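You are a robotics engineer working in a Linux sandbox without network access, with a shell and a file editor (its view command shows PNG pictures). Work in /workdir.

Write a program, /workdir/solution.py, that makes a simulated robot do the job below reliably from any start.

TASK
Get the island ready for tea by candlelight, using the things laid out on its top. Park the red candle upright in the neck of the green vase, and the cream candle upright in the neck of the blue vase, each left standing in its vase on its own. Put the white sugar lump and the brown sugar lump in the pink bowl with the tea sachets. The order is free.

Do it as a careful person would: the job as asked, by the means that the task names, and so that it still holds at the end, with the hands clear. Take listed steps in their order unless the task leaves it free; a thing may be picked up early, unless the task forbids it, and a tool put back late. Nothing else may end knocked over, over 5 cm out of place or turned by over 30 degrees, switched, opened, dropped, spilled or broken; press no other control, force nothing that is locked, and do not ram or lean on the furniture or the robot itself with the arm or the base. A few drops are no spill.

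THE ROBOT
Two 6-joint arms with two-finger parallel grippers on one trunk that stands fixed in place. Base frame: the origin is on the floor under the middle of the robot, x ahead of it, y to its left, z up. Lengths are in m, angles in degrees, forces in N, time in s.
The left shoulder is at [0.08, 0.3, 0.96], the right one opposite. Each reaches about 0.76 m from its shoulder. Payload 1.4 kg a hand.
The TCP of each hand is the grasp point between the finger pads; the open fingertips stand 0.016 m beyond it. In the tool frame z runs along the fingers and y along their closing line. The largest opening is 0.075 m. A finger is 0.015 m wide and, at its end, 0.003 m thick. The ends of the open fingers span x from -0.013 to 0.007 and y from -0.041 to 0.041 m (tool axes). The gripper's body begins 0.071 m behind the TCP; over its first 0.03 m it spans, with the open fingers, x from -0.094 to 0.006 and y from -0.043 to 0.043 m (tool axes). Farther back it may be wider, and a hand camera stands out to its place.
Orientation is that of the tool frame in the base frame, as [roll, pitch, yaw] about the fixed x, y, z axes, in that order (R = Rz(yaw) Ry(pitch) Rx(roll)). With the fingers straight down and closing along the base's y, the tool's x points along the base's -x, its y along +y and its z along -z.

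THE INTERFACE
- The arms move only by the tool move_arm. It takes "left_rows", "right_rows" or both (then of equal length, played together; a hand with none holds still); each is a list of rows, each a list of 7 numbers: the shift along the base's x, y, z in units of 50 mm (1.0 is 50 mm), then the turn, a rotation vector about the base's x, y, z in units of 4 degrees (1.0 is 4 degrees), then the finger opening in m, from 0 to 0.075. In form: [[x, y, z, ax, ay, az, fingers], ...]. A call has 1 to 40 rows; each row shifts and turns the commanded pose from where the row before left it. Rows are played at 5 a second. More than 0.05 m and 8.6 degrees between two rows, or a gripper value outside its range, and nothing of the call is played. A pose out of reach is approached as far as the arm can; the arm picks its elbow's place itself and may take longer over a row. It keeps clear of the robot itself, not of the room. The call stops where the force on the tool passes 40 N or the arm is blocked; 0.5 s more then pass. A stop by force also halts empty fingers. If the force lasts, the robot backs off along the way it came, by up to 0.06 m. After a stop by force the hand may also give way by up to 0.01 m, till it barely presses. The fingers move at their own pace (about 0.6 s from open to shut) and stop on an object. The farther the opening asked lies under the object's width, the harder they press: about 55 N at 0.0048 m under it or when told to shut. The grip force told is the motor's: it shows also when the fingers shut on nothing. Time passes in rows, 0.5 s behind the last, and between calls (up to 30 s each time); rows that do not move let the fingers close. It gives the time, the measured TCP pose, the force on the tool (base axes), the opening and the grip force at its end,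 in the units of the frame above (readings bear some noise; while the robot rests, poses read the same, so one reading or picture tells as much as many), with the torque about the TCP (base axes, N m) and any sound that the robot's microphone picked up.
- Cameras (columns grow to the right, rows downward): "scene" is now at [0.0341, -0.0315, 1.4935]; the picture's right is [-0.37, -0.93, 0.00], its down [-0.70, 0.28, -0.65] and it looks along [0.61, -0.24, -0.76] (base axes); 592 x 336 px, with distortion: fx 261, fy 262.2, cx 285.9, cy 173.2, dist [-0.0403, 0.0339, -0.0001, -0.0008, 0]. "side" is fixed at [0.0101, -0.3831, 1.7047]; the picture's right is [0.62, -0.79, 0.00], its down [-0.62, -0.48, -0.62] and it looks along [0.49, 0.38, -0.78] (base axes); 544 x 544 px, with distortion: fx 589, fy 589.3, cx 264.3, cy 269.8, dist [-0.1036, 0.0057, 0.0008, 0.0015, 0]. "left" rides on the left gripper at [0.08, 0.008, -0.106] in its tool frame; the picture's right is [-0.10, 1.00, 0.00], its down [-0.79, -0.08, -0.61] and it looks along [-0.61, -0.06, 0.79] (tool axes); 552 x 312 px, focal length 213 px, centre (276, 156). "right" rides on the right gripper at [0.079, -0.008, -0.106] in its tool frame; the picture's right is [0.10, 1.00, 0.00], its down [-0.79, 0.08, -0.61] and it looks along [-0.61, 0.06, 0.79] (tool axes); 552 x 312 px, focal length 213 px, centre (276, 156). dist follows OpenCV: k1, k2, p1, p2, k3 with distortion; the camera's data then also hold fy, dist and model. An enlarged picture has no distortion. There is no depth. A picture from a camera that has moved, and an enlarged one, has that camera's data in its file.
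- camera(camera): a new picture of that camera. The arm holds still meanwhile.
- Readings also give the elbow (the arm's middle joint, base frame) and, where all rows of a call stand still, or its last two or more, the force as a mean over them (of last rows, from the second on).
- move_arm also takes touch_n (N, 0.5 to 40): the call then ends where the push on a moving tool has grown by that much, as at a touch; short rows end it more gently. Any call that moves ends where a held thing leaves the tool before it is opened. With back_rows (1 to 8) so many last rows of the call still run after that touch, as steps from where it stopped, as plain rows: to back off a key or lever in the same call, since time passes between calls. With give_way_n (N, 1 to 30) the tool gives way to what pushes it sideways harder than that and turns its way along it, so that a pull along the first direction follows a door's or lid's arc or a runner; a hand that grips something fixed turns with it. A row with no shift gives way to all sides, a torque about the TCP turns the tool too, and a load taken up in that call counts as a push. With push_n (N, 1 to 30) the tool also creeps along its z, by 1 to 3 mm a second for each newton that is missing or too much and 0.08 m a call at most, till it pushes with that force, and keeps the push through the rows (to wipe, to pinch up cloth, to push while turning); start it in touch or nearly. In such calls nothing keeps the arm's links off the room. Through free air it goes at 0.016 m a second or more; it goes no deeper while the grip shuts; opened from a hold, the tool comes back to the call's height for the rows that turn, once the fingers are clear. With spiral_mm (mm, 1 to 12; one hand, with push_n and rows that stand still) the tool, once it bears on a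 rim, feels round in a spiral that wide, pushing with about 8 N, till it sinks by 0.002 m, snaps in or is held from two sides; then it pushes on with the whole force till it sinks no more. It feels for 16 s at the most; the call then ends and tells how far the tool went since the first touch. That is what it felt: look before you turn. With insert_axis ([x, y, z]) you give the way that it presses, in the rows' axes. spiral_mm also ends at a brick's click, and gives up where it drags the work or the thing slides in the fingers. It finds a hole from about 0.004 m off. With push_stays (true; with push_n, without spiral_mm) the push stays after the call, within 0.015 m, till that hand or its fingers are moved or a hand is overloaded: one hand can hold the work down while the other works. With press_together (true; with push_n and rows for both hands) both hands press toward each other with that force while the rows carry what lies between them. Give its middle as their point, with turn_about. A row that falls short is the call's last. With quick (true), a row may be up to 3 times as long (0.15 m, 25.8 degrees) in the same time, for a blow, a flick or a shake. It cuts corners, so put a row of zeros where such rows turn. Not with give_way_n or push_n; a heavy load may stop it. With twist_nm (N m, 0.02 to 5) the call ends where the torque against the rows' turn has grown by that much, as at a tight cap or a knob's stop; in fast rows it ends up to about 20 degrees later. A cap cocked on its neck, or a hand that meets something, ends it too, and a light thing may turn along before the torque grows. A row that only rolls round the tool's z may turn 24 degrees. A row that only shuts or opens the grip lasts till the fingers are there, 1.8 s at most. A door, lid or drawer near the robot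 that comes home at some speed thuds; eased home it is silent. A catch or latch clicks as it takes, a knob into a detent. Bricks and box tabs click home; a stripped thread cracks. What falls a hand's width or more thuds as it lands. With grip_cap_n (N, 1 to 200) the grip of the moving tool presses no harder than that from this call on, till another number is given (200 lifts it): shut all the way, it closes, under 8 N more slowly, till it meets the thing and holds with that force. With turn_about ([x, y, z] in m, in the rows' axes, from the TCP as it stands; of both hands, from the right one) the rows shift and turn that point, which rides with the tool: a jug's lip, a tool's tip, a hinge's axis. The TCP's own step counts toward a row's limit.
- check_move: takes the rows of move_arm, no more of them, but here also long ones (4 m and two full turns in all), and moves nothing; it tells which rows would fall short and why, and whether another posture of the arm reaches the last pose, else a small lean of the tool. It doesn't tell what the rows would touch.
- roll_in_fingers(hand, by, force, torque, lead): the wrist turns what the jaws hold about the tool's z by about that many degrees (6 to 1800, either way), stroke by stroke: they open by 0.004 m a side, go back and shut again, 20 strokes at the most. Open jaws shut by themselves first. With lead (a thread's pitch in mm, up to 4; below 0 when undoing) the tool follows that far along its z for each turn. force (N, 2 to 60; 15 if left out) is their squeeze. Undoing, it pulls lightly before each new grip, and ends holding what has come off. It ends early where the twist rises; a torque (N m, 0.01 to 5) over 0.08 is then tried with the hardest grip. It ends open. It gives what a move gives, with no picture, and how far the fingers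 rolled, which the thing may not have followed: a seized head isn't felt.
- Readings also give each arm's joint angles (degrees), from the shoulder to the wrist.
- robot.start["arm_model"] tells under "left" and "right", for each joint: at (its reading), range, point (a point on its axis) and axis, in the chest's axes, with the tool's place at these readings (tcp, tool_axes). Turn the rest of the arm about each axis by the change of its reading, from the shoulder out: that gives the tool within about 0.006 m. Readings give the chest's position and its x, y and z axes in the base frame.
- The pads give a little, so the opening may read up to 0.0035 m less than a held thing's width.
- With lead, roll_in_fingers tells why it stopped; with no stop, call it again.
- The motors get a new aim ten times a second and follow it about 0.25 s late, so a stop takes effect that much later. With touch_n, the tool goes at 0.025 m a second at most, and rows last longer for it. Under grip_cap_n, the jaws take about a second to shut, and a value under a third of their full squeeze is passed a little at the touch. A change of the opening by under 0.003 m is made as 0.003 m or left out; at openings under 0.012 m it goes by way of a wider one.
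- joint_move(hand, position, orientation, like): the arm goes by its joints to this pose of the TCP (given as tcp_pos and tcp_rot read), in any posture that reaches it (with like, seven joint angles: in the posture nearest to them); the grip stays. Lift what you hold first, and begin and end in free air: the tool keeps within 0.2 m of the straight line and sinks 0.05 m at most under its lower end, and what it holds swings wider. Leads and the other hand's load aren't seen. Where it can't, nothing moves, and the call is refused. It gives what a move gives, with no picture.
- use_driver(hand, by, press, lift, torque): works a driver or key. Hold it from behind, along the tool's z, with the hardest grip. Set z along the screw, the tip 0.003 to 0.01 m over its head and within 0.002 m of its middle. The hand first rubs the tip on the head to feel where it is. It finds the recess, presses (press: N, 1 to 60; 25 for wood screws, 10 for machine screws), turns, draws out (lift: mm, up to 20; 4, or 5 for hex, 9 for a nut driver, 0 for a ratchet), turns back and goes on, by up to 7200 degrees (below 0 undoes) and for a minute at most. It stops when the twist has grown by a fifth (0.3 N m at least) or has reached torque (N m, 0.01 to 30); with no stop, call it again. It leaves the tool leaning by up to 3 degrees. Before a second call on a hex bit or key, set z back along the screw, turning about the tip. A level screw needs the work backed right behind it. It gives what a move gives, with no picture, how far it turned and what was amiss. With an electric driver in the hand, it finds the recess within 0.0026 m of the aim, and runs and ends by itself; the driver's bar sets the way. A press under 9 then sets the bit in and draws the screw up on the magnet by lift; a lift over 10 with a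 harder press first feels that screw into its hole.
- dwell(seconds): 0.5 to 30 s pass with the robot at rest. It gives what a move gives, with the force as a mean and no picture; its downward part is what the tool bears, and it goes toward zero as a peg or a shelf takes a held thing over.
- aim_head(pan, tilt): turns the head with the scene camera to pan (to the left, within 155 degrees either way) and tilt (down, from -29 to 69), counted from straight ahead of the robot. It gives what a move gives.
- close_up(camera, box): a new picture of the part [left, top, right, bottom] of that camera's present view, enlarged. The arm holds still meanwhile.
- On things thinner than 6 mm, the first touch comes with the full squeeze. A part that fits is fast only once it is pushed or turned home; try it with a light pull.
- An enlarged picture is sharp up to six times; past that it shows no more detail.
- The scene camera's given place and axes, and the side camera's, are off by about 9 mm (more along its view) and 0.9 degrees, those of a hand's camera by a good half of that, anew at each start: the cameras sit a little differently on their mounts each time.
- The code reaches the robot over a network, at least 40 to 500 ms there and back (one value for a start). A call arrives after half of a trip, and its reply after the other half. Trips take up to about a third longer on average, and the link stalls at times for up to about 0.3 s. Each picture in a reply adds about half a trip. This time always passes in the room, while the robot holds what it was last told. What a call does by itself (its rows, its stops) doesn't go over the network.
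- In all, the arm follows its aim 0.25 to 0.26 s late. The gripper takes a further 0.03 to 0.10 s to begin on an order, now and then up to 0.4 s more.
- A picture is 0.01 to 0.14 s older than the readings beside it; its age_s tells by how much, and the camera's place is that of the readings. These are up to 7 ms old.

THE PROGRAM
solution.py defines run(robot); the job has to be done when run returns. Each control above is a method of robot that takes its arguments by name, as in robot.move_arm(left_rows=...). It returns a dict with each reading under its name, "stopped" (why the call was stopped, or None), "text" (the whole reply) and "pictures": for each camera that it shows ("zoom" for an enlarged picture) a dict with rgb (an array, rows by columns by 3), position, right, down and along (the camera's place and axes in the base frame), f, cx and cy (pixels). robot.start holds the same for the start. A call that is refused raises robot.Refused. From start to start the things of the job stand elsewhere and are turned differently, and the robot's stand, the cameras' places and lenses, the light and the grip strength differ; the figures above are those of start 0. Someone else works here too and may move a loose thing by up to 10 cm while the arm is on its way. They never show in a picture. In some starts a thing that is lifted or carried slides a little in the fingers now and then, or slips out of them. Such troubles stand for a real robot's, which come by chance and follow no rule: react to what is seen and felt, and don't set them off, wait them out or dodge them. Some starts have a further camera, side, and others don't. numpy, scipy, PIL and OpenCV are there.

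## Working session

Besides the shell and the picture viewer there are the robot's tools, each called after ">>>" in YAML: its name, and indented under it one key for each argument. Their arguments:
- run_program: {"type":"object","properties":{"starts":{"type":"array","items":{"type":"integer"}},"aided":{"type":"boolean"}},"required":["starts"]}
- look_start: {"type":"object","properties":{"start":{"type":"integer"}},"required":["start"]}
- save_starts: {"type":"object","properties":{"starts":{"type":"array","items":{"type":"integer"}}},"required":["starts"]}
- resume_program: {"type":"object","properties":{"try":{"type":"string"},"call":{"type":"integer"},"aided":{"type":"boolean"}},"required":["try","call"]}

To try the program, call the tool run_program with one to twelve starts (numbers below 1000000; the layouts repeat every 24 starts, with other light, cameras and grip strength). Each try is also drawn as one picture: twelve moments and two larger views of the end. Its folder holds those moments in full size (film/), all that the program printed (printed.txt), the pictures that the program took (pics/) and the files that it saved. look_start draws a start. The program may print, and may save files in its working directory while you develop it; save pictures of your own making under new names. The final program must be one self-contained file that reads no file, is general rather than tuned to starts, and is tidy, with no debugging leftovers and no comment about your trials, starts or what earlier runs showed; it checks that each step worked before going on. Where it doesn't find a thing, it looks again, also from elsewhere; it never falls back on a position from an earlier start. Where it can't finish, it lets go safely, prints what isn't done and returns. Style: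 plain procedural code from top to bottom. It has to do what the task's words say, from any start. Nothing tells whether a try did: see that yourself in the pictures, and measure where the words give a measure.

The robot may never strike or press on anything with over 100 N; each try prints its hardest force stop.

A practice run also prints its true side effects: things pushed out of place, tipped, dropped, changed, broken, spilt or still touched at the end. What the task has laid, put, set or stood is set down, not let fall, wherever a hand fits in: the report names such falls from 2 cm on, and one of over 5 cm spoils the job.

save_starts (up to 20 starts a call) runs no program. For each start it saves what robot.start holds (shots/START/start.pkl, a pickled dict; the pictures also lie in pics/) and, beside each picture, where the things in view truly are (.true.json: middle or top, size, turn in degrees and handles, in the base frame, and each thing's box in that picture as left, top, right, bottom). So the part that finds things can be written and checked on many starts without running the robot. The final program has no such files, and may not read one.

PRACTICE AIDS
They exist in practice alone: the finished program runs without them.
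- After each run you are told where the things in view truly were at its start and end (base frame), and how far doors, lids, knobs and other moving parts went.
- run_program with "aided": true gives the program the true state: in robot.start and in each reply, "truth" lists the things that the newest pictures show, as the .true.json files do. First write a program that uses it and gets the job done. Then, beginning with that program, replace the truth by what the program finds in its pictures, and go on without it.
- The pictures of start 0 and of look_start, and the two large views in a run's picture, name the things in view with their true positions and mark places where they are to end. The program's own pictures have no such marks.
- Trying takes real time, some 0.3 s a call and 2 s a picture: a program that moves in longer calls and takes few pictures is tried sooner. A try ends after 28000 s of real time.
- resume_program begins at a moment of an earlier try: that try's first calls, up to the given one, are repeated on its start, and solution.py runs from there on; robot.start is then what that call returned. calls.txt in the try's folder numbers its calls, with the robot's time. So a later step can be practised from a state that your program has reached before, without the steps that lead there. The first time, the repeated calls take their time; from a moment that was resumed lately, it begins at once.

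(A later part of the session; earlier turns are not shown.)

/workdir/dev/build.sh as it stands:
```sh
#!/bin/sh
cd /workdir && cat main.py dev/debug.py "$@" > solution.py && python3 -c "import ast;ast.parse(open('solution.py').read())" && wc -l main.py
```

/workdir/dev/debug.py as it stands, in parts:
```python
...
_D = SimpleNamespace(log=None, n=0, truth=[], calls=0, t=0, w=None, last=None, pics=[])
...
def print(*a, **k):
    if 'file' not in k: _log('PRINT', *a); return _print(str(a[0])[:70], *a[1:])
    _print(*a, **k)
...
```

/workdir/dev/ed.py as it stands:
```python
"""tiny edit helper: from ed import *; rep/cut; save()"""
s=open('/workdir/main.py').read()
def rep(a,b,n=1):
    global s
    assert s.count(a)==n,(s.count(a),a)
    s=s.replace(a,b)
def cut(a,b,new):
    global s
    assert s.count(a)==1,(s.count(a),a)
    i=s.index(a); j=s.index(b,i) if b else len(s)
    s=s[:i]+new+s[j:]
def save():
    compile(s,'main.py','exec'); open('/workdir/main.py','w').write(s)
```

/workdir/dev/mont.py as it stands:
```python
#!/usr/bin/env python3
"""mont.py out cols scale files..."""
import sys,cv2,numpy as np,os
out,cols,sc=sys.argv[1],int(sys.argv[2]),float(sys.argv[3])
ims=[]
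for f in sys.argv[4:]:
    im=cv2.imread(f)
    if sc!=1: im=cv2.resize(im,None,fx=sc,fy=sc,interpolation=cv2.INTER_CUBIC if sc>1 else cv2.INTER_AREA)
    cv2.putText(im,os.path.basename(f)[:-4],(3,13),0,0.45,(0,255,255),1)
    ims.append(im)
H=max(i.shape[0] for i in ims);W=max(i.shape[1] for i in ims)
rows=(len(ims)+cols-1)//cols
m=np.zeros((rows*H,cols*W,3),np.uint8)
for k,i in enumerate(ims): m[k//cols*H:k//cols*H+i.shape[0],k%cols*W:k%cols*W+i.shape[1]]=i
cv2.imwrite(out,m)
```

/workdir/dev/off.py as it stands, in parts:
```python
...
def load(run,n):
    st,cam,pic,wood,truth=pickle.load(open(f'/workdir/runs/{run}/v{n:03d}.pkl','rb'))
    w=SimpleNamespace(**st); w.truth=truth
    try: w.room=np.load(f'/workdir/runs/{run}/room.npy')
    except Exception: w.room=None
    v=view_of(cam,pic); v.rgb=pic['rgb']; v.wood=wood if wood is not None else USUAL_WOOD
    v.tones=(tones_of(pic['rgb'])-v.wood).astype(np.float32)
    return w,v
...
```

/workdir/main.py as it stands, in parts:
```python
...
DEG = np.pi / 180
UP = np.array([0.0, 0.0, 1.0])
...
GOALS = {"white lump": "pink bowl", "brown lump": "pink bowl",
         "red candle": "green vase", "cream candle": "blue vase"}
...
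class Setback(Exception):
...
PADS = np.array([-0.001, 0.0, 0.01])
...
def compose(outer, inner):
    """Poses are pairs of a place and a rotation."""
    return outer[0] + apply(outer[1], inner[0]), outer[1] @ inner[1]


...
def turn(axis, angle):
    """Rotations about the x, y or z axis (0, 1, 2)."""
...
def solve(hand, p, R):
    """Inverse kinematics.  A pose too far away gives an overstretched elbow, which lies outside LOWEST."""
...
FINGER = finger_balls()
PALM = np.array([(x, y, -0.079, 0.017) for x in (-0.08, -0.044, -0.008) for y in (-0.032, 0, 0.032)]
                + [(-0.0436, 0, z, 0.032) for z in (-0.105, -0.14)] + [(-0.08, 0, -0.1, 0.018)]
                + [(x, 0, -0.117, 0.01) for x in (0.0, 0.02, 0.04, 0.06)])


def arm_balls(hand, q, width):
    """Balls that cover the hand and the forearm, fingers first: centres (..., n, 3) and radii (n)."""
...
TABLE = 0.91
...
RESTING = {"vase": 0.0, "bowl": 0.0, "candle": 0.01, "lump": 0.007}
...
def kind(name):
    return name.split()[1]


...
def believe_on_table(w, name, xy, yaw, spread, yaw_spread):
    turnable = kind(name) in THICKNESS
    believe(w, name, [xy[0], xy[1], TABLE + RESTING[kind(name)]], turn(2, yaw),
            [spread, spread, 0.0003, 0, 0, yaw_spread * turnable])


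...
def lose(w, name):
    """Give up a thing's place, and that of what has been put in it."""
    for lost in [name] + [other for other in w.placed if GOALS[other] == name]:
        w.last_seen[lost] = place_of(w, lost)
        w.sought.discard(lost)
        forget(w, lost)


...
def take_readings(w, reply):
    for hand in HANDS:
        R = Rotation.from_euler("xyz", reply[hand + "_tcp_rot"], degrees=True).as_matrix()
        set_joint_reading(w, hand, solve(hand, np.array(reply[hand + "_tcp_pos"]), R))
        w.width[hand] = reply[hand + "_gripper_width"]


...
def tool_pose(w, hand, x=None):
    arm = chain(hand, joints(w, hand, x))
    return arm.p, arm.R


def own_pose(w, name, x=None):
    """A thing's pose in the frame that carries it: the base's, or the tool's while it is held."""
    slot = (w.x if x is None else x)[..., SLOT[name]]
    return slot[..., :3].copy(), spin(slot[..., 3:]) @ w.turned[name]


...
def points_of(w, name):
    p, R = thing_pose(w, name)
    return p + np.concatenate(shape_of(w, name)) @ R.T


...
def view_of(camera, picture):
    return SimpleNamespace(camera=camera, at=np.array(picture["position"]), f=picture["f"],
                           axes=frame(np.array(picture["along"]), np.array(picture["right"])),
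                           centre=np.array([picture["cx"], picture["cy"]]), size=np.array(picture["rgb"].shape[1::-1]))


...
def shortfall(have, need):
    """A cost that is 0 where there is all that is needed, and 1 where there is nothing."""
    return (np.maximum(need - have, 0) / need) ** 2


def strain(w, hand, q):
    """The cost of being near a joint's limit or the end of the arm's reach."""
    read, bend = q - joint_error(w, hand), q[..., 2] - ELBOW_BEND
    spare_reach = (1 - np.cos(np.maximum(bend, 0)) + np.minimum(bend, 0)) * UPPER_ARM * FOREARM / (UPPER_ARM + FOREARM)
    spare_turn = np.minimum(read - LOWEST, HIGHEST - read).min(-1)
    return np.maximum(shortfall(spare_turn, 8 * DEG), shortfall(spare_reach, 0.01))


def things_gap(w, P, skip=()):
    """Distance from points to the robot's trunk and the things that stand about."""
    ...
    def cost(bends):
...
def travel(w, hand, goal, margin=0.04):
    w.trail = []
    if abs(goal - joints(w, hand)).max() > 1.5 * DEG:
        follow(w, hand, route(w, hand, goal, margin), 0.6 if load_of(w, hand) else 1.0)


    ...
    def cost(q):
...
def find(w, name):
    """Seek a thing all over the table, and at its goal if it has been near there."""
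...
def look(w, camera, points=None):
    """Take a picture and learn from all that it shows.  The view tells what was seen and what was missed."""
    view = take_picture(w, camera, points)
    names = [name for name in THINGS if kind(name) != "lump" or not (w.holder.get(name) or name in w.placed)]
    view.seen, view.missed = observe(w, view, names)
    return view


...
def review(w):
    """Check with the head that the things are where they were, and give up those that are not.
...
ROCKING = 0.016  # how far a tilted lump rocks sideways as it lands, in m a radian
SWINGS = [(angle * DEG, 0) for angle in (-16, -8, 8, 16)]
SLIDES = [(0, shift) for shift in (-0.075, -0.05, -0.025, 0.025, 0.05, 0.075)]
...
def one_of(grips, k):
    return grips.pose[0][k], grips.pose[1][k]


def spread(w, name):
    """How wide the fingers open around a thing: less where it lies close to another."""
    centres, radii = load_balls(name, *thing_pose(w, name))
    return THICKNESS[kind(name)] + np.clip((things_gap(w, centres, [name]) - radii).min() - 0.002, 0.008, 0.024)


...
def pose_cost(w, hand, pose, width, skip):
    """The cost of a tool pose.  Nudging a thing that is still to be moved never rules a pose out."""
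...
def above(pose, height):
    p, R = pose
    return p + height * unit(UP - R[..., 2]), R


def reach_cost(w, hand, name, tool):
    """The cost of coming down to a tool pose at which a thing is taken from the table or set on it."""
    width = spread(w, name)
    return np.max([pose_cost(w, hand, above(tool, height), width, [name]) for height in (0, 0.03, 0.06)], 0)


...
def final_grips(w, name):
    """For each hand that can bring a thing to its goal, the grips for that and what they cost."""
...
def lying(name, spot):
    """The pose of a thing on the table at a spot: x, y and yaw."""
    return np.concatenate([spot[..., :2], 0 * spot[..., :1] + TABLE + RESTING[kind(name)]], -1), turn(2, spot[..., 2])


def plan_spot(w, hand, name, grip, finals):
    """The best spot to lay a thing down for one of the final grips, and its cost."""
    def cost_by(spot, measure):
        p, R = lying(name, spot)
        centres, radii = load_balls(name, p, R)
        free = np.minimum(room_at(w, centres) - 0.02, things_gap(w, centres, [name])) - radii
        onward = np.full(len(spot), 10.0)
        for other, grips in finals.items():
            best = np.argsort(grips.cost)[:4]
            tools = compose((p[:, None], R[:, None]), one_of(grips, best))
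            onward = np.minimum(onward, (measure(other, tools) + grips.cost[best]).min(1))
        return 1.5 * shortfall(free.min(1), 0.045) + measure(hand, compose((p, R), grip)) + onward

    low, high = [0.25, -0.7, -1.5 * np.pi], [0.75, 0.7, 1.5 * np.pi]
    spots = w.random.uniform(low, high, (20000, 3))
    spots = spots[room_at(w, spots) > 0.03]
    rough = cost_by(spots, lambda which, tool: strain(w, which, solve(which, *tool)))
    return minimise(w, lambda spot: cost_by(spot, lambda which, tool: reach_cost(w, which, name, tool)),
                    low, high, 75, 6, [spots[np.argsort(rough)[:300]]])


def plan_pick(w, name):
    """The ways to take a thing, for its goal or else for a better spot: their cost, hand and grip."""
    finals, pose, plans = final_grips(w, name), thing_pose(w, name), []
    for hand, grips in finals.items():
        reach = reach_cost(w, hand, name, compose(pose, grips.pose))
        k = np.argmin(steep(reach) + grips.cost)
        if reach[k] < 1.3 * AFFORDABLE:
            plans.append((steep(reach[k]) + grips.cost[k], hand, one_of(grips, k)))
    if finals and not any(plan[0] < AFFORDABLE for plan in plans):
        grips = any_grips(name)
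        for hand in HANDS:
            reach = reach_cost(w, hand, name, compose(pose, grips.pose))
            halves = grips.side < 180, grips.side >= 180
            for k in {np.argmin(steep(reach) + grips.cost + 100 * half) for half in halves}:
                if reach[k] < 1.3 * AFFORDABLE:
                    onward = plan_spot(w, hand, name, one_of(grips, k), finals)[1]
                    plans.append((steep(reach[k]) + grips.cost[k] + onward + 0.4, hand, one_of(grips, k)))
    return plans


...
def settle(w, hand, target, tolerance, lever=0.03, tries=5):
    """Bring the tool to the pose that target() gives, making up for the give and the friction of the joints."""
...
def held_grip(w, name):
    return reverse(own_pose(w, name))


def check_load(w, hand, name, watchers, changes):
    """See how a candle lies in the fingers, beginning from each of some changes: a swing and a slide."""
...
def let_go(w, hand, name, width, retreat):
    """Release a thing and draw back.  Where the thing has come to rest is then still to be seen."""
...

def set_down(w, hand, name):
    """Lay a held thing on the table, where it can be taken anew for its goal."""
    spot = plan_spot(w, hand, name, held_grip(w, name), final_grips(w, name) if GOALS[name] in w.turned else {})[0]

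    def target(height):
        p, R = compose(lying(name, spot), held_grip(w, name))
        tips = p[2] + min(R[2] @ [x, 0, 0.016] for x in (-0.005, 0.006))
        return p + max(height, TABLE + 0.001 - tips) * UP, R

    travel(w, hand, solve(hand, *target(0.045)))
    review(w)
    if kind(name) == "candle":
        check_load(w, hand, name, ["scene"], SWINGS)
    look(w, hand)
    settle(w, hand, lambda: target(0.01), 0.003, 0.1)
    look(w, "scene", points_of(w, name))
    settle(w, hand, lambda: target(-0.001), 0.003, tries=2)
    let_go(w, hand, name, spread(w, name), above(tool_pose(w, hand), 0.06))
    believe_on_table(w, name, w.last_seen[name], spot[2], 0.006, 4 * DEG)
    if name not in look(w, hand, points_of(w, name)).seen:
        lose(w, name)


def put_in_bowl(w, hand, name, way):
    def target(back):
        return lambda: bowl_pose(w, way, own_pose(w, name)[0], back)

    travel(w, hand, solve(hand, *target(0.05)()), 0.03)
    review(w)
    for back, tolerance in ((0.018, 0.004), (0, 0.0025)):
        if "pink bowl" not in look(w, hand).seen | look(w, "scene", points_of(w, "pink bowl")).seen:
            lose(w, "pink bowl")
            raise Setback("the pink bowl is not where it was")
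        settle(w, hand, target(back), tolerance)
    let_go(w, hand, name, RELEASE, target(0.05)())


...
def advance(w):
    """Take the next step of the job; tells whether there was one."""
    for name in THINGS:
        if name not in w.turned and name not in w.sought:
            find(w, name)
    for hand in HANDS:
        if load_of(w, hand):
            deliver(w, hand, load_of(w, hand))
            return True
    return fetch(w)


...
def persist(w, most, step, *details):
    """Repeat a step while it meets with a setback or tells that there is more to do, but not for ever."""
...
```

```bash
cd /workdir; r=runs/016_start125; ls $r/v07[3-9]*.jpg $r/v08*.jpg | head -0; python dev/mont.py /tmp/m1.png 3 0.75 $r/v073*.jpg $r/v075*.jpg $r/v076*.jpg $r/v077*.jpg $r/v078*.jpg $r/v079*.jpg $r/v084*.jpg $r/v085*.jpg $r/v086*.jpg $r/v088*.jpg $r/v089*.jpg $r/v090*.jpg; n=$(grep -n "cannot be seen" $r/log.txt | head -1 | cut -d: -f1); grep -v "   glide" $r/log.txt | sed 's/ cpu[0-9]*\]/]/; s/\(blue vase\|pink bowl\|green vase\) [0-9.]* at \[[^]]*\];\? \?//g' | awk '/^\[c2(1[7-9]|2[0-9]|3[0-9]|4[0-5]) /' | cut -c1-200
```

```text
[c217 t428] v98 right f308 cream candle 0.97 at [498.7 -66.1 920.2] 
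[c218 t430]    move right 5 q [29.3, 45.1, 0.0, 51.8, 65.3, 98.8, 32.2] F [-2.2, -0.4, 0.4] w 0.0437 0.0   
[c219 t432]    move right 5 q [29.2, 44.6, 0.0, 54.1, 63.7, 98.7, 31.9] F [4.5, 3.4, 3.8] w 0.0437 0.0   
[c220 t433]    move right 3 q [29.1, 44.4, 0.0, 54.4, 63.6, 98.4, 31.9] F [-0.5, 0.6, 0.0] w 0.0437 0.1   
[c221 t434]    move right 4 q [29.1, 44.4, 0.0, 54.2, 64.7, 98.4, 31.9] F [-1.5, 0.2, 0.0] w 0.0437 0.7   
[c222 t436]    move right 3 q [29.1, 44.4, 0.0, 54.2, 64.8, 98.5, 31.9] F [0.8, 1.5, 0.3] w 0.0437 0.0   
[c223 t437]    move right 5 q [29.2, 44.4, 0.0, 54.0, 65.4, 98.5, 31.9] F [-4.3, -2.8, 0.0] w 0.0194 58.1   
[c224 t440]    move right 10 q [30.3, 43.3, 0.0, 45.7, 76.5, 98.7, 32.8] F [0.8, -0.7, -2.6] w 0.0194 57.7   
[c226 t440] check_load v100 cream candle [-5.6  0.  10.2] -> [-7.4 -0.2 10.3] turn [-0.1 -0.  -0.3] at [478.  -71.  963.8]
[c226 t440] >> deliver right cream candle
[c226 t440]   plan_vase right [-23.3   6.6] 5 10.44
[c226 t440] >> set_down right cream candle
[c226 t440]   plan_spot right [ 396.1 -214.7] -92 0.14
[c226 t440] route right to [ 10.   13.6  90.   72.  -19.5 -77.1] clear [32.1 39.1 41.4 42.1 41.7 41.7 42.  43.2 44. ] min 32 cpu 1.4
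[c227 t449]    move right 24 q [19.7, 27.0, 0.0, 70.7, 69.3, 80.6, -24.8] F [8.4, 3.7, 3.7] w 0.0194 58.1   
[c228 t454]    move right 23 q [10.4, 14.2, 0.0, 90.2, 71.2, 70.5, -72.0] F [4.2, 0.4, 0.5] w 0.0194 58.4   
[c229 t454] v101 scene f814 
[c231 t454] check_load v103 cream candle [-7.4 -0.2 10.3] -> [-6.6 -0.2 10.6] turn [0.1 0.6 0.1] at [ 398.1 -218.   960.2]
[c232 t454] v104 right f213 cream candle 0.97 at [ 397.3 -217.6  961.5] 
[c233 t458]    move right 12 q [10.0, 13.0, 0.0, 96.4, 65.2, 69.6, -73.8] F [2.8, 0.2, 6.5] w 0.0194 58.1   
[c234 t460]    move right 5 q [10.1, 12.7, 0.0, 97.4, 64.1, 69.5, -73.8] F [-3.6, 0.1, 7.6] w 0.0194 57.8   
[c235 t461]    move right 4 q [10.1, 13.0, 0.0, 97.5, 63.8, 69.4, -73.8] F [-1.9, 1.3, 10.8] w 0.0194 58.0   
[c236 t463]    move right 4 q [10.4, 13.6, 0.0, 97.3, 63.9, 69.4, -73.6] F [-1.6, -0.4, 12.6] w 0.0194 58.0   
[c237 t464]    move right 3 q [10.2, 13.7, 0.0, 97.3, 63.9, 69.4, -73.7] F [-4.1, -0.2, 12.4] w 0.0194 58.4   
[c238 t464] v105 scene f1574 cream candle 0.99 at [ 399.1 -217.1  934.3] 
[c239 t467]    move right 11 q [7.1, 12.7, 0.0, 99.5, 61.8, 62.5, -75.9] F [-0.5, -1.0, 18.5] w 0.0194 58.0   
[c240 t468]    move right 4 q [7.2, 12.5, 0.0, 99.9, 61.3, 62.4, -75.8] F [-1.0, -2.5, 20.8] w 0.0194 57.8   
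[c241 t469]    move right 5 q [7.0, 13.4, 0.0, 101.5, 59.7, 62.1, -75.4] F [3.6, -0.9, 1.8] w 0.0384 0.2 stopped in row 1 (right hand): the force on the tool passed its limit at 40 N (the reading  
[c242 t471]    move right 5 q [7.0, 13.4, 0.0, 101.5, 59.6, 62.0, -75.7] F [2.0, 0.2, 2.5] w 0.0445 0.1   
[c243 t474]    move right 14 q [5.0, 12.5, 0.0, 87.7, 75.9, 62.2, -78.1] F [2.0, 0.3, -0.1] w 0.0445 0.0   
[c244 t474] v106 right f401 cream candle 0.75 at [ 397.9 -213.9  920. ] 
[c244 t474] >> find red candle
```

View /tmp/m1.png

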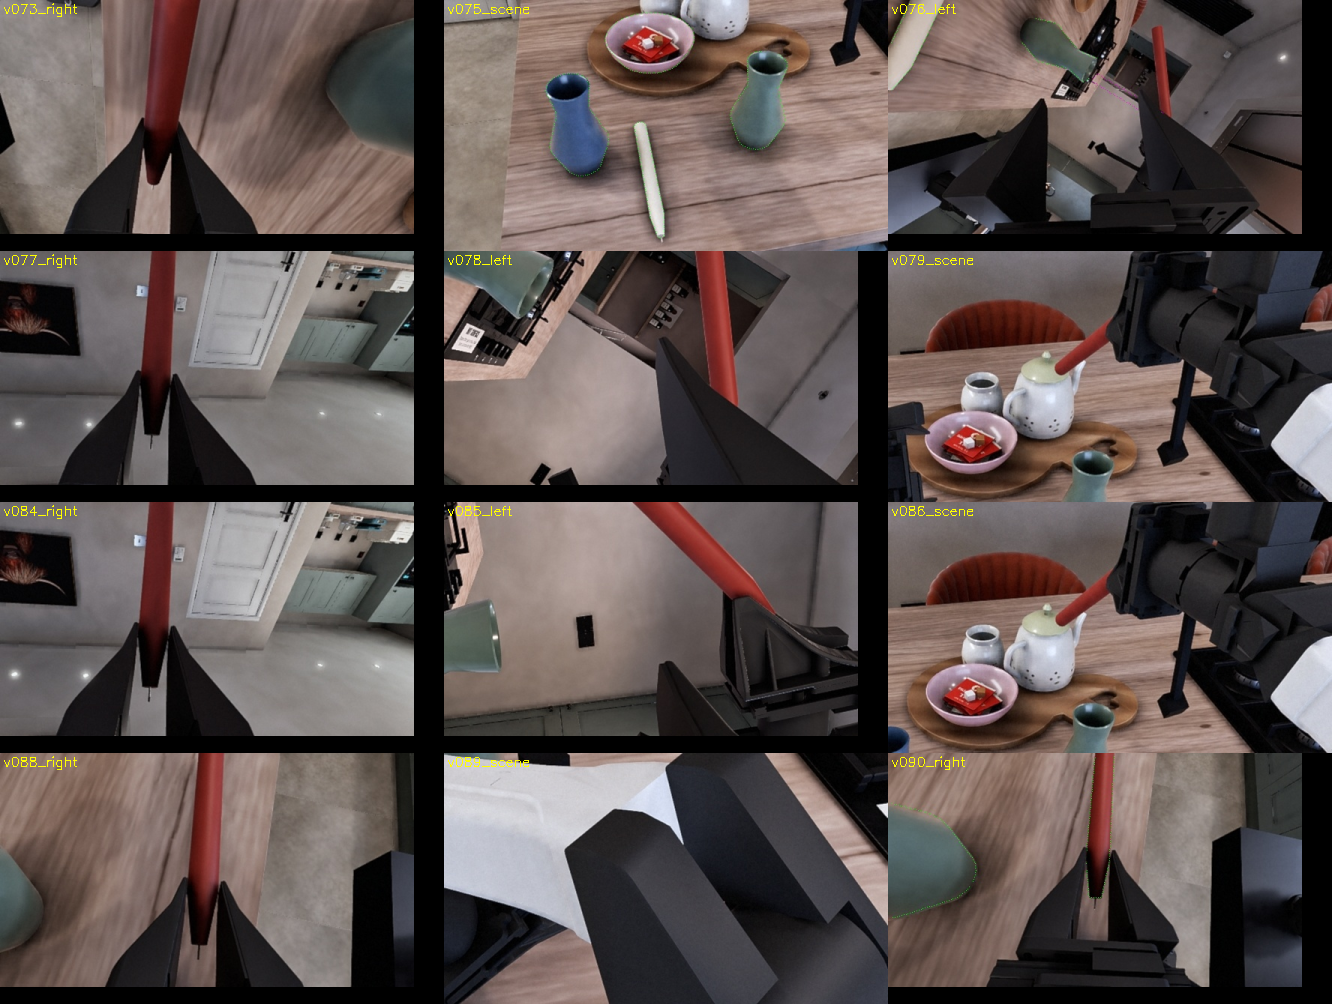

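```bash
cd /workdir/dev; cat off.py; python - <<'EOF'
import re,glob,numpy as np
T=[]
for d in sorted(glob.glob('/workdir/runs/01[2-6]*')):
    for l in open(d+'/log.txt'):
        m=re.search(r'check_load v(\d+) (\w+) candle \[(.*?)\] -> \[(.*?)\] turn \[(.*?)\]',l)
        if m:
            a,b,t=[np.array(re.findall(r'-?\d+\.\d*',m.group(k)),float) for k in (3,4,5)]
            T.append((abs(t[1]),np.linalg.norm(b-a),d.split('/')[-1],m.group(1),m.group(2),a,b,t))
print(len(T),np.percentile([t[0] for t in T],[50,90,99]))
for t in sorted(T,key=lambda t:-t[0])[:8]: print(t[2:])
print()
for t in sorted(T,key=lambda t:-t[1])[:8]: print(t[2:])
EOF
```

```text
"""offline helpers: load a saved picture with the belief before it"""
import sys,pickle,numpy as np,cv2
sys.path.insert(0,'/workdir')
import main as M
from main import *
np.set_printoptions(precision=3,suppress=True,linewidth=200)
def load(run,n):
    st,cam,pic,wood,truth=pickle.load(open(f'/workdir/runs/{run}/v{n:03d}.pkl','rb'))
    w=SimpleNamespace(**st); w.truth=truth
    try: w.room=np.load(f'/workdir/runs/{run}/room.npy')
    except Exception: w.room=None
    v=view_of(cam,pic); v.rgb=pic['rgb']; v.wood=wood if wood is not None else USUAL_WOOD
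    v.tones=(tones_of(pic['rgb'])-v.wood).astype(np.float32)
    return w,v
def overlay(w,v,names,x,sc=2,reach=3):
    im=cv2.resize(v.rgb[...,::-1].copy(),None,fx=sc,fy=sc,interpolation=cv2.INTER_CUBIC)
    for name in names:
        local,px,nm,_=visible_outline(w,v,name,x)
        if len(px)<2: continue
        off,sh=find_edges(w,v,name,px,nm,reach); found=sh>0; black=sh>0.06
        for p,n,o,f,b in zip(px,nm,off,found,black):
            cv2.circle(im,tuple(((p+.5)*sc).astype(int)),1,(0,255,0) if b else (255,255,0) if f else (255,0,255),-1)
            if f: cv2.circle(im,tuple(((p+n*o+.5)*sc).astype(int)),0,(0,0,255),-1)
    return im
def likeim(v,colour,sc=2):
    return cv2.cvtColor(cv2.resize((likeness(v.tones,colour)*255).astype(np.uint8),None,fx=sc,fy=sc),cv2.COLOR_GRAY2BGR)
445 [0.4   1.1   2.692]
('016_start125', '86', 'red', array([68.9, -0.3, 14.8]), array([45.6, -0.3, 77.9]), array([ -0.1, -49.2,   0.3]))
('016_start125', '147', 'red', array([67. ,  0. , 19.4]), array([65.6, -0.2, 25.8]), array([ 0. , -4.6, -0.1]))
('014_start54', '74', 'red', array([67.6, -0. , 13.1]), array([68.1, -0.5, 19.3]), array([ 0.1, -4.2, -0.5]))
('014_start46', '97', 'red', array([66.2,  0. , 15.3]), array([66.3, -0.3, 20.2]), array([ 0. , -3.7, -0.1]))
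('015_start141', '99', 'red', array([66.4, -0. , 14.6]), array([66.2,  0.1, 18.9]), array([-0. , -3. ,  0.1]))
('013_start43', '48', 'cream', array([68. , -0. , 16.8]), array([70.2, -0.2, 13.3]), array([ 0. ,  2.3, -0.1]))
('015_start122', '143', 'cream', array([67.9, -0.1, 21.7]), array([70.5, -0.1, 20.7]), array([-0. ,  2.3,  0.1]))
('015_start133', '70', 'cream', array([-1.1,  0. ,  8.7]), array([ 5.2,  0. , 15.5]), array([-0., -2.,  0.]))

('016_start125', '86', 'red', array([68.9, -0.3, 14.8]), array([45.6, -0.3, 77.9]), array([ -0.1, -49.2,   0.3]))
('015_start133', '70', 'cream', array([-1.1,  0. ,  8.7]), array([ 5.2,  0. , 15.5]), array([-0., -2.,  0.]))
('014_start58', '60', 'red', array([-1.5,  0. ,  8.7]), array([ 2.4, -0.2, 17. ]), array([-0.1, -1. , -0.3]))
('013_start50', '111', 'cream', array([-1.2,  0. ,  8.8]), array([ 2.8,  0.1, 16.1]), array([ 0.1, -1.7,  0.2]))
('014_start46', '148', 'cream', array([69.3, -0. , 18.8]), array([76.9,  0.4, 18.9]), array([-0.1, -1.7,  0.3]))
('015_start121', '60', 'red', array([-2.5, -0. ,  8.9]), array([ 0.2, -0.1, 15.4]), array([-0. , -0.2, -0.1]))
('016_start125', '147', 'red', array([67. ,  0. , 19.4]), array([65.6, -0.2, 25.8]), array([ 0. , -4.6, -0.1]))
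('012_start47', '116', 'cream', array([67.8,  0. , 14.1]), array([74. ,  0.2, 12.5]), array([-0. ,  0.4,  0.4]))
```

```bash
cd /workdir/dev; cat > fix2.py <<'EOF'
from ed import *
rep('''        if name not in w.turned and name not in w.sought:
            find(w, name)
''','''        if name not in w.turned and name not in w.sought:
            persist(w, 3, find, name)
''')
rep('''SWINGS = [(angle * DEG, 0) for angle in (-16, -8, 8, 16)]''',
'''SWINGS = [(sign * angle * DEG, 0) for angle in (8, 16, 28, 40, 52, 64, 76) for sign in (-1, 1)]''')
rep('''def plan_spot(w, hand, name, grip, finals):
    """The best spot to lay a thing down for one of the final grips, and its cost."""''',
'''def plan_spot(w, hand, name, holds, finals):
    """The best spot to lay a thing down for one of the final grips, and its cost.
    The hand has to reach it in each of the grips that it holds the thing in meanwhile."""''')
rep('''        return 1.5 * shortfall(free.min(1), 0.045) + measure(hand, compose((p, R), grip)) + onward
''','''        laying = np.max([measure(hand, compose((p, R), grip)) for grip in holds], 0)
        return 1.5 * shortfall(free.min(1), 0.045) + laying + onward
''')
rep('''onward = plan_spot(w, hand, name, one_of(grips, k), finals)[1]''','''onward = plan_spot(w, hand, name, [one_of(grips, k)], finals)[1]''')
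cut('''def set_down(w, hand, name):''','''def put_in_bowl''','''def flat_grip(w, name):
    """The grip in which a held thing comes to lie flat: the table swings back a candle that has swung far."""
    p, R = held_grip(w, name)
    tilt = np.arctan2(-R[2, 0], -R[2, 2])
    flat = R @ turn(1, tilt - np.clip(tilt, -30 * DEG, 53 * DEG))
    return p + (R - flat) @ PADS, flat


def raised(name, grip, height):
    """A grip on a lying thing, raised by a height, or more where the fingertips or the camera would meet the table."""
    p, R = grip
    lowest = min(R[2] @ [-0.005, 0, 0.016] - 0.001, R[2] @ [0.006, 0, 0.016] - 0.001, R[2] @ [0.088, 0, -0.117] - 0.05)
    return p + max(height, -RESTING[kind(name)] - p[2] - lowest) * UP, R


def set_down(w, hand, name):
    """Lay a held thing on the table, where it can be taken anew for its goal."""
    holds = [raised(name, grip(w, name), 0) for grip in (held_grip, flat_grip)]
    spot = plan_spot(w, hand, name, holds, final_grips(w, name) if GOALS[name] in w.turned else {})[0]

    def target(height, grip=flat_grip):
        return lambda: compose(lying(name, spot), raised(name, grip(w, name), height))

    travel(w, hand, solve(hand, *target(0.045, held_grip)()))
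    review(w)
    if kind(name) == "candle":
        check_load(w, hand, name, ["scene"], SWINGS)
    look(w, hand)
    settle(w, hand, target(0.01), 0.003, 0.1)
    look(w, "scene", points_of(w, name))
    settle(w, hand, target(-0.001), 0.003, tries=2)
    let_go(w, hand, name, spread(w, name), above(tool_pose(w, hand), 0.06))
    believe_on_table(w, name, spot, spot[2], 0.006, 4 * DEG)
    if name not in look(w, hand, points_of(w, name)).seen:
        lose(w, name)


''')
save()
EOF
python fix2.py; awk 'length>120 {print FNR": "length}' ../main.py
cat > swingtest.py <<'EOF'
"""replay check_load calls offline with the present SWINGS"""
import re,glob,sys
from off import *
import main as M
for pre in sys.argv[1:]:
  for d in sorted(glob.glob(f'/workdir/runs/{pre}*')):
    run=d.split('/')[-1]; cur=None; out=[]
    for l in open(d+'/log.txt'):
        m=re.search(r'>> (\w+) (\w+) (.*)',l)
        if m: cur=m.groups()
        m=re.search(r'check_load v(\d+) (\w+ candle) \[(.*?)\] -> \[(.*?)\] turn \[(.*?)\]',l)
        if not m or cur[0]=='pick': continue
        n=int(m.group(1)); k=3 if cur[0]=='stand_in_vase' else 2; name=m.group(2)
        L=[load(run,i) for i in range(n-k+1,n+1)]; w=L[-1][0]; views=iter([v for _,v in L])
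        M.take_picture=lambda *a,**k: next(views)
        R0=own_pose(w,name)[1]
        check_load(w,cur[1],name,[None]*(k-1),SWINGS)
        t=np.degrees(Rotation.from_matrix(own_pose(w,name)[1]@R0.T).as_rotvec())[1]; old=float(re.findall(r'-?\d+\.\d*',m.group(5))[1])
        out.append(f'v{n}:{old:.0f}>{t:.0f}' if abs(t-old)>1 or abs(t)>8 else '.')
    print(run,*out,flush=True)
EOF
(python swingtest.py 016 014 > /tmp/s1.txt 2>&1 &) ; python swingtest.py 015 013 > /tmp/s2.txt 2>&1; sleep 20; cat /tmp/s1.txt /tmp/s2.txt | tr '\n' ';'
```

```text
016_start125 . v79:-0>-50 v86:-49>-49 . . . . .;016_start126 . . . .;016_start127 . . . .;016_start128 . . . .;016_start129 . . . .;016_start130 . . . .;016_start131 . . . .;016_start132 . . . .;016_start134 . . . .;016_start136 . . . .;016_start137 . . . .;016_start143 . . . .;014_start40 . . . .;014_start45 . . . .;014_start46 . . . .;014_start51 . . . .;014_start52 . . . .;014_start53 . . . .;014_start54 . . . .;014_start55 . . . .;014_start56 . . . .;014_start57 . . . .;014_start58 . . . .;015_start120 . . . .;015_start121 . . . .;015_start122 . . . .;015_start123 . . . .;015_start124 . . . .;015_start133 . . . .;015_start135 . . . .;015_start139 . . .;015_start140 . . . .;015_start141 . . .;015_start142 . . . .;015_start143 . . . .;013_start32 . . . .;013_start35 . . . .;013_start36 . . . .;013_start38 . . . .;013_start40;013_start41 . . . .;013_start42 . . . .;013_start43 . . .;013_start49 . . . .;013_start50 . . . .;013_start61 . . . .;013_start68 . . . .;
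```

```bash
cd /workdir/dev; cat > tail_resume.py <<'EOF'

def _resumed(robot):
    st = _pickle.load(open('/workdir/runs/016_start125/v075.pkl', 'rb'))[0]
    w = _D.w = SimpleNamespace(**st); w.robot = robot; w.room = np.load('/workdir/runs/016_start125/room.npy')
    robot.start = dict(robot.start); robot.start['pictures'] = {c: robot.camera(camera=c)['pictures'][c] for c in ('left', 'right', 'scene')}
    w.head = view_of('scene', robot.start['pictures']['scene'])
    take_readings(w, robot.dwell(seconds=0.5))
    for _ in range(4): persist(w, 1, advance)
_run = _resumed
EOF
./build.sh dev/tail_resume.py; sed -n 165,169p ../runs/016_start125/calls.txt
```

```text
1569 main.py
165 318.7 s close_up
166 326.9 s move_arm
167 332.6 s move_arm
168 332.8 s close_up
169 339.9 s move_arm
```

>>> resume_program:
  try: "016_start125"
  call: 167
  aided: true

```text
start 125: the program ran to its end; ended at 474 s after 77 calls; force stops 0; side effects: none; picture: runs/017_start125/film.png
truly, at the start (base frame, m): dinner candle middle [0.495, -0.14, 0.92], turned -180.0 degrees; dinner candle middle [0.495, -0.06, 0.92], turned -180.0 degrees; vase top [0.55, 0.04, 0.914], turned -180.0 degrees; sugar lump middle [0.392, 0.09, 0.917], turned 39.0 degrees; tea bowl middle [0.768, -0.105, 0.955], turned 180.0 degrees; brown sugar lump middle [0.478, -0.241, 0.917], turned -127.0 degrees; vase middle [0.55, -0.25, 0.99], turned -180.0 degrees; vase middle [0.55, 0.04, 0.99], turned -180.0 degrees; near island cupboard door middle [0.375, -0.175, 0.508], turned to 0.0 degrees (shut 0.0, open 100.0)
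truly, at the end (base frame, m): dinner candle middle [0.547, -0.251, 1.019], turned -54.0 degrees; dinner candle middle [0.495, -0.06, 0.92], turned -180.0 degrees; sugar lump middle [0.761, -0.099, 0.973], turned 19.0 degrees; tea bowl middle [0.768, -0.105, 0.955], turned 180.0 degrees; brown sugar lump middle [0.768, -0.121, 0.972], turned -98.0 degrees; vase middle [0.55, -0.25, 0.99], turned 180.0 degrees; vase middle [0.55, 0.04, 0.99], turned -180.0 degrees; tea sachet middle [0.777, -0.103, 0.965], turned -134.0 degrees; tea sachet middle [0.777, -0.099, 0.955], turned -143.0 degrees; tea sachet middle [0.772, -0.106, 0.957], turned -125.0 degrees; tea sachet middle [0.766, -0.112, 0.96], turned -153.0 degrees; tea sachet middle [0.771, -0.1, 0.944], turned -150.0 degrees; tea sachet middle [0.766, -0.108, 0.95], turned -116.0 degrees; tea sachet middle [0.77, -0.105, 0.947], turned -135.0 degrees; teapot lid middle [0.864, -0.265, 1.06], turned 180.0 degrees; round serving board middle [0.807, -0.208, 0.918], turned -104.0 degrees
truly, parts that move: near island cupboard door turns from 0 (shut) to 100 (open) degrees: 0 at the start, 0 to 0 on the way, 0 at the end
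setback: the red candle has slid in the fingers
calls 77 pics 34 t 474.3 cpu 18
```

```bash
cd /workdir; r=runs/017_start125; grep -v "   glide" $r/log.txt | sed 's/ cpu[0-9]*\]/]/; s/\(blue vase\|pink bowl\|green vase\|cream candle\) [0-9.]* e\[[^]]*\]\( yaw-\?[0-9]*\)\?;\? \?//g' | sed -n 8,42p | cut -c1-200
```

```text
[c7 t343]    move left 23 q [-31.7, 11.2, 0.0, 71.5, 46.2, 50.2, -57.3] F [1.5, 2.0, 1.3] w 0.0749 0.1   
[c8 t348]    move left 22 q [1.4, 33.2, 0.0, 67.8, 20.7, 16.9, -103.8] F [-3.1, 0.3, -0.2] w 0.0749 0.1   
[c9 t348] v2 left f213 MISSED red candle 0.03
[c12 t348] check_load v5 red candle [68.5 -0.4 12.8] -> [47.1 -0.5 79.1] turn [ -0.1 -49.4   0.5] e[  4.4 -10.7   0.5] yaw-1 tilt est41.3 true134
[c12 t348]   plan_vase right [ 5.2 13. ] 9 63.54
[c12 t348] PRINT setback: the red candle has slid in the fingers
[c12 t348] >> deliver right red candle
[c12 t348]   plan_vase right [ 5. 13.] 5 63.44
[c12 t348] >> set_down right red candle
[c12 t348]   plan_spot right [ 426.8 -316.2] 108 2.71
[c12 t348] route right to [ 37.6  31.5  90.7  82.6  49.  -58.7] clear [113.9  98.   44.5  49.5  52.   41.1  56.7  29.3  21.1] min 21 cpu 1.6
[c13 t360]    move right 32 q [15.6, 8.3, 0.0, 90.2, 53.2, 134.1, -32.8] F [0.7, 0.3, 2.2] w 0.0209 58.0   
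[c14 t367]    move right 32 q [37.7, 31.5, 0.0, 90.8, 82.6, 137.8, -54.4] F [0.1, -1.3, 0.2] w 0.0209 57.9   
[c15 t367] v6 scene f613 
[c17 t367] check_load v8 red candle [47.1 -0.5 79.1] -> [43.5 -0.2 80.9] turn [ 0.1 -1.4 -0. ] e[  2.5 -10.7   3.1] yaw-0 tilt est1.9 true22
[c18 t367] v9 right f213 red candle 0.95 e[ 2.6 -9.7  2.4] yaw0 tilt est2.0 true22 
[c19 t375]    move right 28 q [31.9, 23.3, 0.0, 95.7, 70.9, 122.4, -70.7] F [1.2, 1.5, 1.6] w 0.0209 58.1   
[c20 t377]    move right 6 q [31.1, 22.4, 0.0, 96.4, 68.7, 117.8, -70.8] F [3.5, 3.0, 0.3] w 0.0205 58.1   
[c21 t378]    move right 3 q [31.1, 22.4, 0.0, 96.4, 68.7, 117.8, -70.8] F [1.8, 2.3, 0.6] w 0.0205 58.2   
[c22 t379]    move right 3 q [31.2, 22.3, 0.0, 96.6, 68.6, 117.9, -70.9] F [3.5, 2.7, -0.6] w 0.0205 57.9   
[c23 t381]    move right 3 q [31.2, 22.3, 0.0, 96.5, 68.9, 117.9, -70.8] F [1.0, 0.7, 0.1] w 0.0205 58.5   
[c24 t381] v10 scene f1712  
[c25 t382]    move right 5 q [31.2, 22.3, 0.0, 98.0, 67.2, 118.3, -70.7] F [1.5, 0.5, 0.7] w 0.0205 58.0   
[c26 t384]    move right 3 q [31.3, 22.7, 0.0, 98.2, 66.9, 118.6, -70.7] F [1.4, 0.4, 2.7] w 0.0205 58.5   
[c27 t385]    move right 5 q [31.3, 22.9, 0.0, 98.2, 66.6, 118.6, -70.5] F [0.2, 0.2, 1.0] w 0.0437 0.0   
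[c28 t389]    move right 13 q [33.4, 22.8, 0.0, 86.5, 80.7, 118.4, -68.3] F [-0.7, -1.3, -1.2] w 0.0437 0.0   
[c29 t389] v11 right f398 red candle 1.00 e[-1.5 -7.7  0. ] yaw-0 
[c29 t389] >> fetch
[c30 t389] v12 scene f612 
[c30 t389] plan_pick red candle 0.11 right [67.9  0.   8.4] q[ 18.  17.  98.  65.   5. -89.] cpu 0.7
[c30 t389]   plan_spot left [ 480.3 -119.2] -208 0.14
[c30 t389]   plan_spot right [411.5 -43.4] -86 0.15
[c30 t389] plan_pick cream candle 0.58 right [ 4.4 -0.   9.1] q[29. 45. 54. 64. 10. 28.] cpu 1.4
[c30 t389] route left to [ 70. -15.  75.  75.   0.   0.] clear [ 74.7 100.5 173.3 177.4 160.5 131.6  97.9  69.8  54.9] min 53 cpu 0.0
[c31 t396]    move left 23 q [-38.2, 5.6, 0.0, 74.7, 49.6, 57.7, -46.6] F [2.7, 3.3, 1.6] w 0.0749 0.1   
```

```bash
cd /workdir/dev; cat > /tmp/t.py <<'EOF'
import sys; sys.path.insert(0,'/workdir/dev')
from off import *
import os,shutil
shutil.copy('/workdir/runs/016_start125/room.npy','/workdir/runs/017_start125/room.npy')
w,v=load('017_start125',6); name='red candle'; hand='right'
spot=np.array([.4268,-.3162,108*DEG])
holds=[raised(name,g(w,name),0) for g in (held_grip,flat_grip)]
for g in holds:
    t=compose(lying(name,spot),g)
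    for h in (0,.03,.06):
        q=solve(hand,*above(t,h)); print(h,np.degrees(q).round(),strain(w,hand,q),pose_cost(w,hand,above(t,h),.044,[name]))
f=final_grips(w,name)
for hs in (holds,holds[1:],holds[:1]):
    s,c=plan_spot(w,hand,name,hs,f); print(s,c,[reach_cost(w,hand,name,compose(lying(name,s),g)) for g in holds])
EOF
python /tmp/t.py
```

```text
0 [ 38.  35.  96.  73.  49. -59.] 0.0 2.607740125819299
0.03 [ 40.  34.  91.  81.  48. -56.] 0.01632981661480313 0.33300241245302564
0.06 [ 42.  34.  86.  89.  47. -54.] 1.236635048834401 2.268043160238701
0 [ 31.  23.  99.  66.  29. -75.] 0.0 0.03936741558245168
0.03 [ 32.  22.  93.  73.  29. -74.] 0.0 0.038056562678802454
0.06 [ 34.  21.  87.  80.  29. -72.] 0.0014965060272116024 0.038278995800571425
[ 0.426 -0.327 -4.441] 2.713247980610129 [np.float64(2.606994567517263), np.float64(0.049948189853991784)]
[ 0.415 -0.355  1.771] 0.14475942133675493 [np.float64(2.6064529392273887), np.float64(0.03846320047167725)]
[ 0.422 -0.273 -1.845] 2.7129185809117056 [np.float64(2.6066346225441372), np.float64(0.0417061033903812)]
```

```bash
cd /workdir/dev; cat >> /tmp/t.py <<'EOF'
t=compose(lying(name,spot),holds[0]); q=solve(hand,*t); c,r=arm_balls(hand,q,.044)
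k=np.argsort(c[:,2]-r)[:6]; print(holds[0],held_grip(w,name)); print(k,len(FINGER),len(PALM),(c[k]-t[0])@t[1],c[k,2]-r[k]-TABLE)
g=things_gap(w,c,[name])-r; k=np.argsort(g)[:3]; print(k,g[k],c[k])
EOF
python /tmp/t.py | tail -22
```

```text
0.03 [ 40.  34.  91.  81.  48. -56.] 0.01632981661480313 0.33300241245302564
0.06 [ 42.  34.  86.  89.  47. -54.] 1.236635048834401 2.268043160238701
0 [ 31.  23.  99.  66.  29. -75.] 0.0 0.03936741558245168
0.03 [ 32.  22.  93.  73.  29. -74.] 0.0 0.038056562678802454
0.06 [ 34.  21.  87.  80.  29. -72.] 0.0014965060272116024 0.038278995800571425
[ 0.426 -0.327 -4.441] 2.713247980610129 [np.float64(2.606994567517263), np.float64(0.049948189853991784)]
[ 0.415 -0.355  1.771] 0.14475942133675493 [np.float64(2.6064529392273887), np.float64(0.03846320047167725)]
[ 0.422 -0.273 -1.845] 2.7129185809117056 [np.float64(2.6066346225441372), np.float64(0.0417061033903812)]
(array([0.092, 0.001, 0.009]), array([[-0.595, -0.001, -0.804],
       [-0.002,  1.   , -0.   ],
       [ 0.804,  0.002, -0.595]])) (array([0.092, 0.001, 0.009]), array([[-0.595, -0.001, -0.804],
       [-0.002,  1.   , -0.   ],
       [ 0.804,  0.002, -0.595]]))
[39 17 44 45 46 40] 22 16 [[-0.083 -0.033 -0.058]
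 [-0.083  0.033 -0.058]
 [-0.08  -0.032 -0.079]
 [-0.08  -0.    -0.079]
 [-0.08   0.032 -0.079]
 [-0.063 -0.033 -0.058]] [-0.024 -0.024 -0.015 -0.015 -0.015 -0.008]
[62 44 55] [0.005 0.021 0.027] [[ 0.392 -0.044  0.969]
 [ 0.394 -0.114  0.912]
 [ 0.358 -0.108  0.924]]
```

```bash
cd /workdir/dev; cat > fix3.py <<'EOF'
from ed import *
rep('''np.clip(tilt, -30 * DEG, 53 * DEG)''','''np.clip(tilt, -30 * DEG, 45 * DEG)''')
rep('''raised by a height, or more where the fingertips or the camera would meet the table."""''','''raised by a height, or by more where the hand would meet the table."""''')
rep('''    lowest = min(R[2] @ [-0.005, 0, 0.016] - 0.001, R[2] @ [0.006, 0, 0.016] - 0.001, R[2] @ [0.088, 0, -0.117] - 0.05)
    return p + max(height, -RESTING[kind(name)] - p[2] - lowest) * UP, R
''','''    lowest = RESTING[kind(name)] + p[2] + (HAND_CORNERS @ R[2]).min()
    return p + max(height, 0.001 - lowest) * UP, R
''')
rep('''                + [(x, 0, -0.117, 0.01) for x in (0.0, 0.02, 0.04, 0.06)])
''','''                + [(x, 0, -0.117, 0.01) for x in (0.0, 0.02, 0.04, 0.06)])
HAND_CORNERS = np.array([(-0.105, 0, -0.05), (-0.005, 0, 0.016), (0.006, 0, 0.016), (0.11, 0, -0.105)])
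''')
save()
EOF
python fix3.py; python /tmp/t.py | head -9; ./build.sh dev/tail_resume.py
```

```text
0 [ 38.  32.  92.  80.  49. -59.] 0.0005276783219745374 0.05859098131640704
0.03 [ 40.  31.  87.  88.  48. -56.] 1.0551245888188339 2.088758022661125
0.06 [ 42.  32.  80.  96.  47. -54.] 4.171244182588096 5.202652293992397
0 [ 31.  23.  99.  66.  29. -75.] 0.0 0.03936741558245168
0.03 [ 32.  22.  93.  73.  29. -74.] 0.0 0.038056562678802454
0.06 [ 34.  21.  87.  80.  29. -72.] 0.0014965060272116024 0.038278995800571425
[ 0.438 -0.344 -4.278] 0.1947616542147949 [np.float64(0.07312252666752843), np.float64(0.0527300563948266)]
[ 0.415 -0.355  1.771] 0.14475942133675493 [np.float64(5.419626869063238), np.float64(0.03846320047167725)]
[ 0.443 -0.236 -1.956] 0.1961706388392765 [np.float64(0.07412780722874203), np.float64(0.05330426009116807)]
1570 main.py
```

>>> resume_program:
  try: "016_start125"
  call: 167
  aided: true

```text
start 125: the program ran to its end; ended at 477 s after 77 calls; force stops 0; side effects: none; picture: runs/018_start125/film.png
truly, at the start (base frame, m): dinner candle middle [0.495, -0.14, 0.92], turned -180.0 degrees; dinner candle middle [0.495, -0.06, 0.92], turned -180.0 degrees; vase top [0.55, 0.04, 0.914], turned -180.0 degrees; sugar lump middle [0.392, 0.09, 0.917], turned 39.0 degrees; tea bowl middle [0.768, -0.105, 0.955], turned 180.0 degrees; brown sugar lump middle [0.478, -0.241, 0.917], turned -127.0 degrees; vase middle [0.55, -0.25, 0.99], turned -180.0 degrees; vase middle [0.55, 0.04, 0.99], turned -180.0 degrees; near island cupboard door middle [0.375, -0.175, 0.508], turned to 0.0 degrees (shut 0.0, open 100.0)
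truly, at the end (base frame, m): dinner candle middle [0.552, -0.251, 1.019], turned -54.0 degrees; dinner candle middle [0.495, -0.06, 0.92], turned -180.0 degrees; sugar lump middle [0.761, -0.099, 0.973], turned 19.0 degrees; tea bowl middle [0.768, -0.105, 0.955], turned 180.0 degrees; brown sugar lump middle [0.768, -0.121, 0.972], turned -98.0 degrees; vase middle [0.55, -0.25, 0.99], turned 180.0 degrees; vase middle [0.55, 0.04, 0.99], turned -180.0 degrees; tea sachet middle [0.766, -0.112, 0.96], turned -153.0 degrees; tea sachet middle [0.766, -0.108, 0.95], turned -116.0 degrees; tea sachet middle [0.772, -0.106, 0.957], turned -125.0 degrees; tea sachet middle [0.777, -0.103, 0.965], turned -134.0 degrees; tea sachet middle [0.77, -0.105, 0.947], turned -135.0 degrees; tea sachet middle [0.771, -0.1, 0.944], turned -150.0 degrees; tea sachet middle [0.777, -0.099, 0.955], turned -143.0 degrees; teapot lid middle [0.864, -0.265, 1.06], turned 180.0 degrees; round serving board middle [0.807, -0.208, 0.918], turned -104.0 degrees
truly, parts that move: near island cupboard door turns from 0 (shut) to 100 (open) degrees: 0 at the start, 0 to 0 on the way, 0 at the end
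setback: the red candle has slid in the fingers
calls 77 pics 34 t 476.8 cpu 17
```

```bash
cd /workdir; r=$(ls -d runs/*_start125 | tail -1); echo $r; grep -v "   glide" $r/log.txt | sed 's/ cpu[0-9]*\]/]/; s/\(blue vase\|pink bowl\|green vase\|cream candle\) [0-9.]* e\[[^]]*\]\( yaw-\?[0-9]*\)\?;\? \?//g' | sed -n 16,35p | cut -c1-170
```

```text
runs/018_start125
[c12 t348] >> set_down right red candle
[c12 t348]   plan_spot right [ 443.5 -316.3] -241 0.20
[c12 t348] route right to [ 37.   20.7 105.4  65.3  53.5 -75.8] clear [114.2  75.7  66.   46.4  48.2  46.8  47.2  37.8  22.2] min 22 cpu 1.6
[c13 t360]    move right 34 q [21.9, 5.3, 0.0, 93.9, 49.9, 132.8, -32.0] F [-2.7, -1.9, -2.8] w 0.0209 58.4   
[c14 t368]    move right 33 q [37.0, 20.2, 0.0, 105.1, 65.4, 141.2, -71.7] F [0.6, -0.3, 0.4] w 0.0209 58.3   
[c15 t368] v6 scene f613 red candle 1.00 e[ 0.9 -6.7  0.8] yaw-0 tilt est2.5 true23; 
[c17 t368] check_load v8 red candle [40.  -0.3 77.5] -> [43.2 -0.4 80.6] turn [-0.1 -1.   0. ] e[ 2.9 -9.4  0.6] yaw-0 tilt est3.7 true22
[c18 t368] v9 right f213 red candle 0.96 e[ 3.3 -9.6  0.3] yaw-0 tilt est3.8 true22 
[c19 t376]    move right 30 q [31.2, 15.9, 0.0, 105.8, 60.4, 124.1, -84.5] F [2.3, 2.7, 2.1] w 0.0205 58.1   
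[c20 t378]    move right 8 q [30.9, 15.4, 0.0, 106.3, 59.6, 118.4, -84.4] F [3.0, 2.2, 0.2] w 0.0205 58.1   
[c21 t380]    move right 4 q [30.8, 15.3, 0.0, 106.3, 59.5, 118.3, -83.8] F [2.5, 2.4, -0.8] w 0.0205 58.2   
[c22 t381]    move right 4 q [30.8, 15.0, 0.0, 106.6, 59.3, 118.4, -84.1] F [2.6, 2.3, -1.0] w 0.0205 57.8   
[c23 t382]    move right 4 q [30.6, 14.9, 0.0, 106.7, 59.2, 119.0, -84.2] F [1.7, 1.9, -0.3] w 0.0205 58.5   
[c24 t382] v10 scene f1712  
[c25 t384]    move right 5 q [30.8, 14.9, 0.0, 108.0, 57.7, 119.4, -84.2] F [0.8, 0.0, 0.1] w 0.0205 58.0   
[c26 t386]    move right 4 q [30.7, 15.2, 0.0, 108.2, 57.2, 119.7, -84.2] F [-0.8, -0.9, 1.7] w 0.0205 58.5   
[c27 t387]    move right 5 q [30.7, 15.5, 0.0, 108.2, 57.2, 119.7, -84.2] F [-2.5, -1.2, 0.1] w 0.0445 0.0   
[c28 t390]    move right 13 q [33.2, 14.3, 0.0, 97.7, 71.1, 120.1, -81.3] F [0.8, -1.0, -1.4] w 0.0445 0.1   
[c29 t390] v11 right f395 red candle 1.00 e[-0.8 -6.9  0. ] yaw-0 
[c29 t390] >> fetch
```

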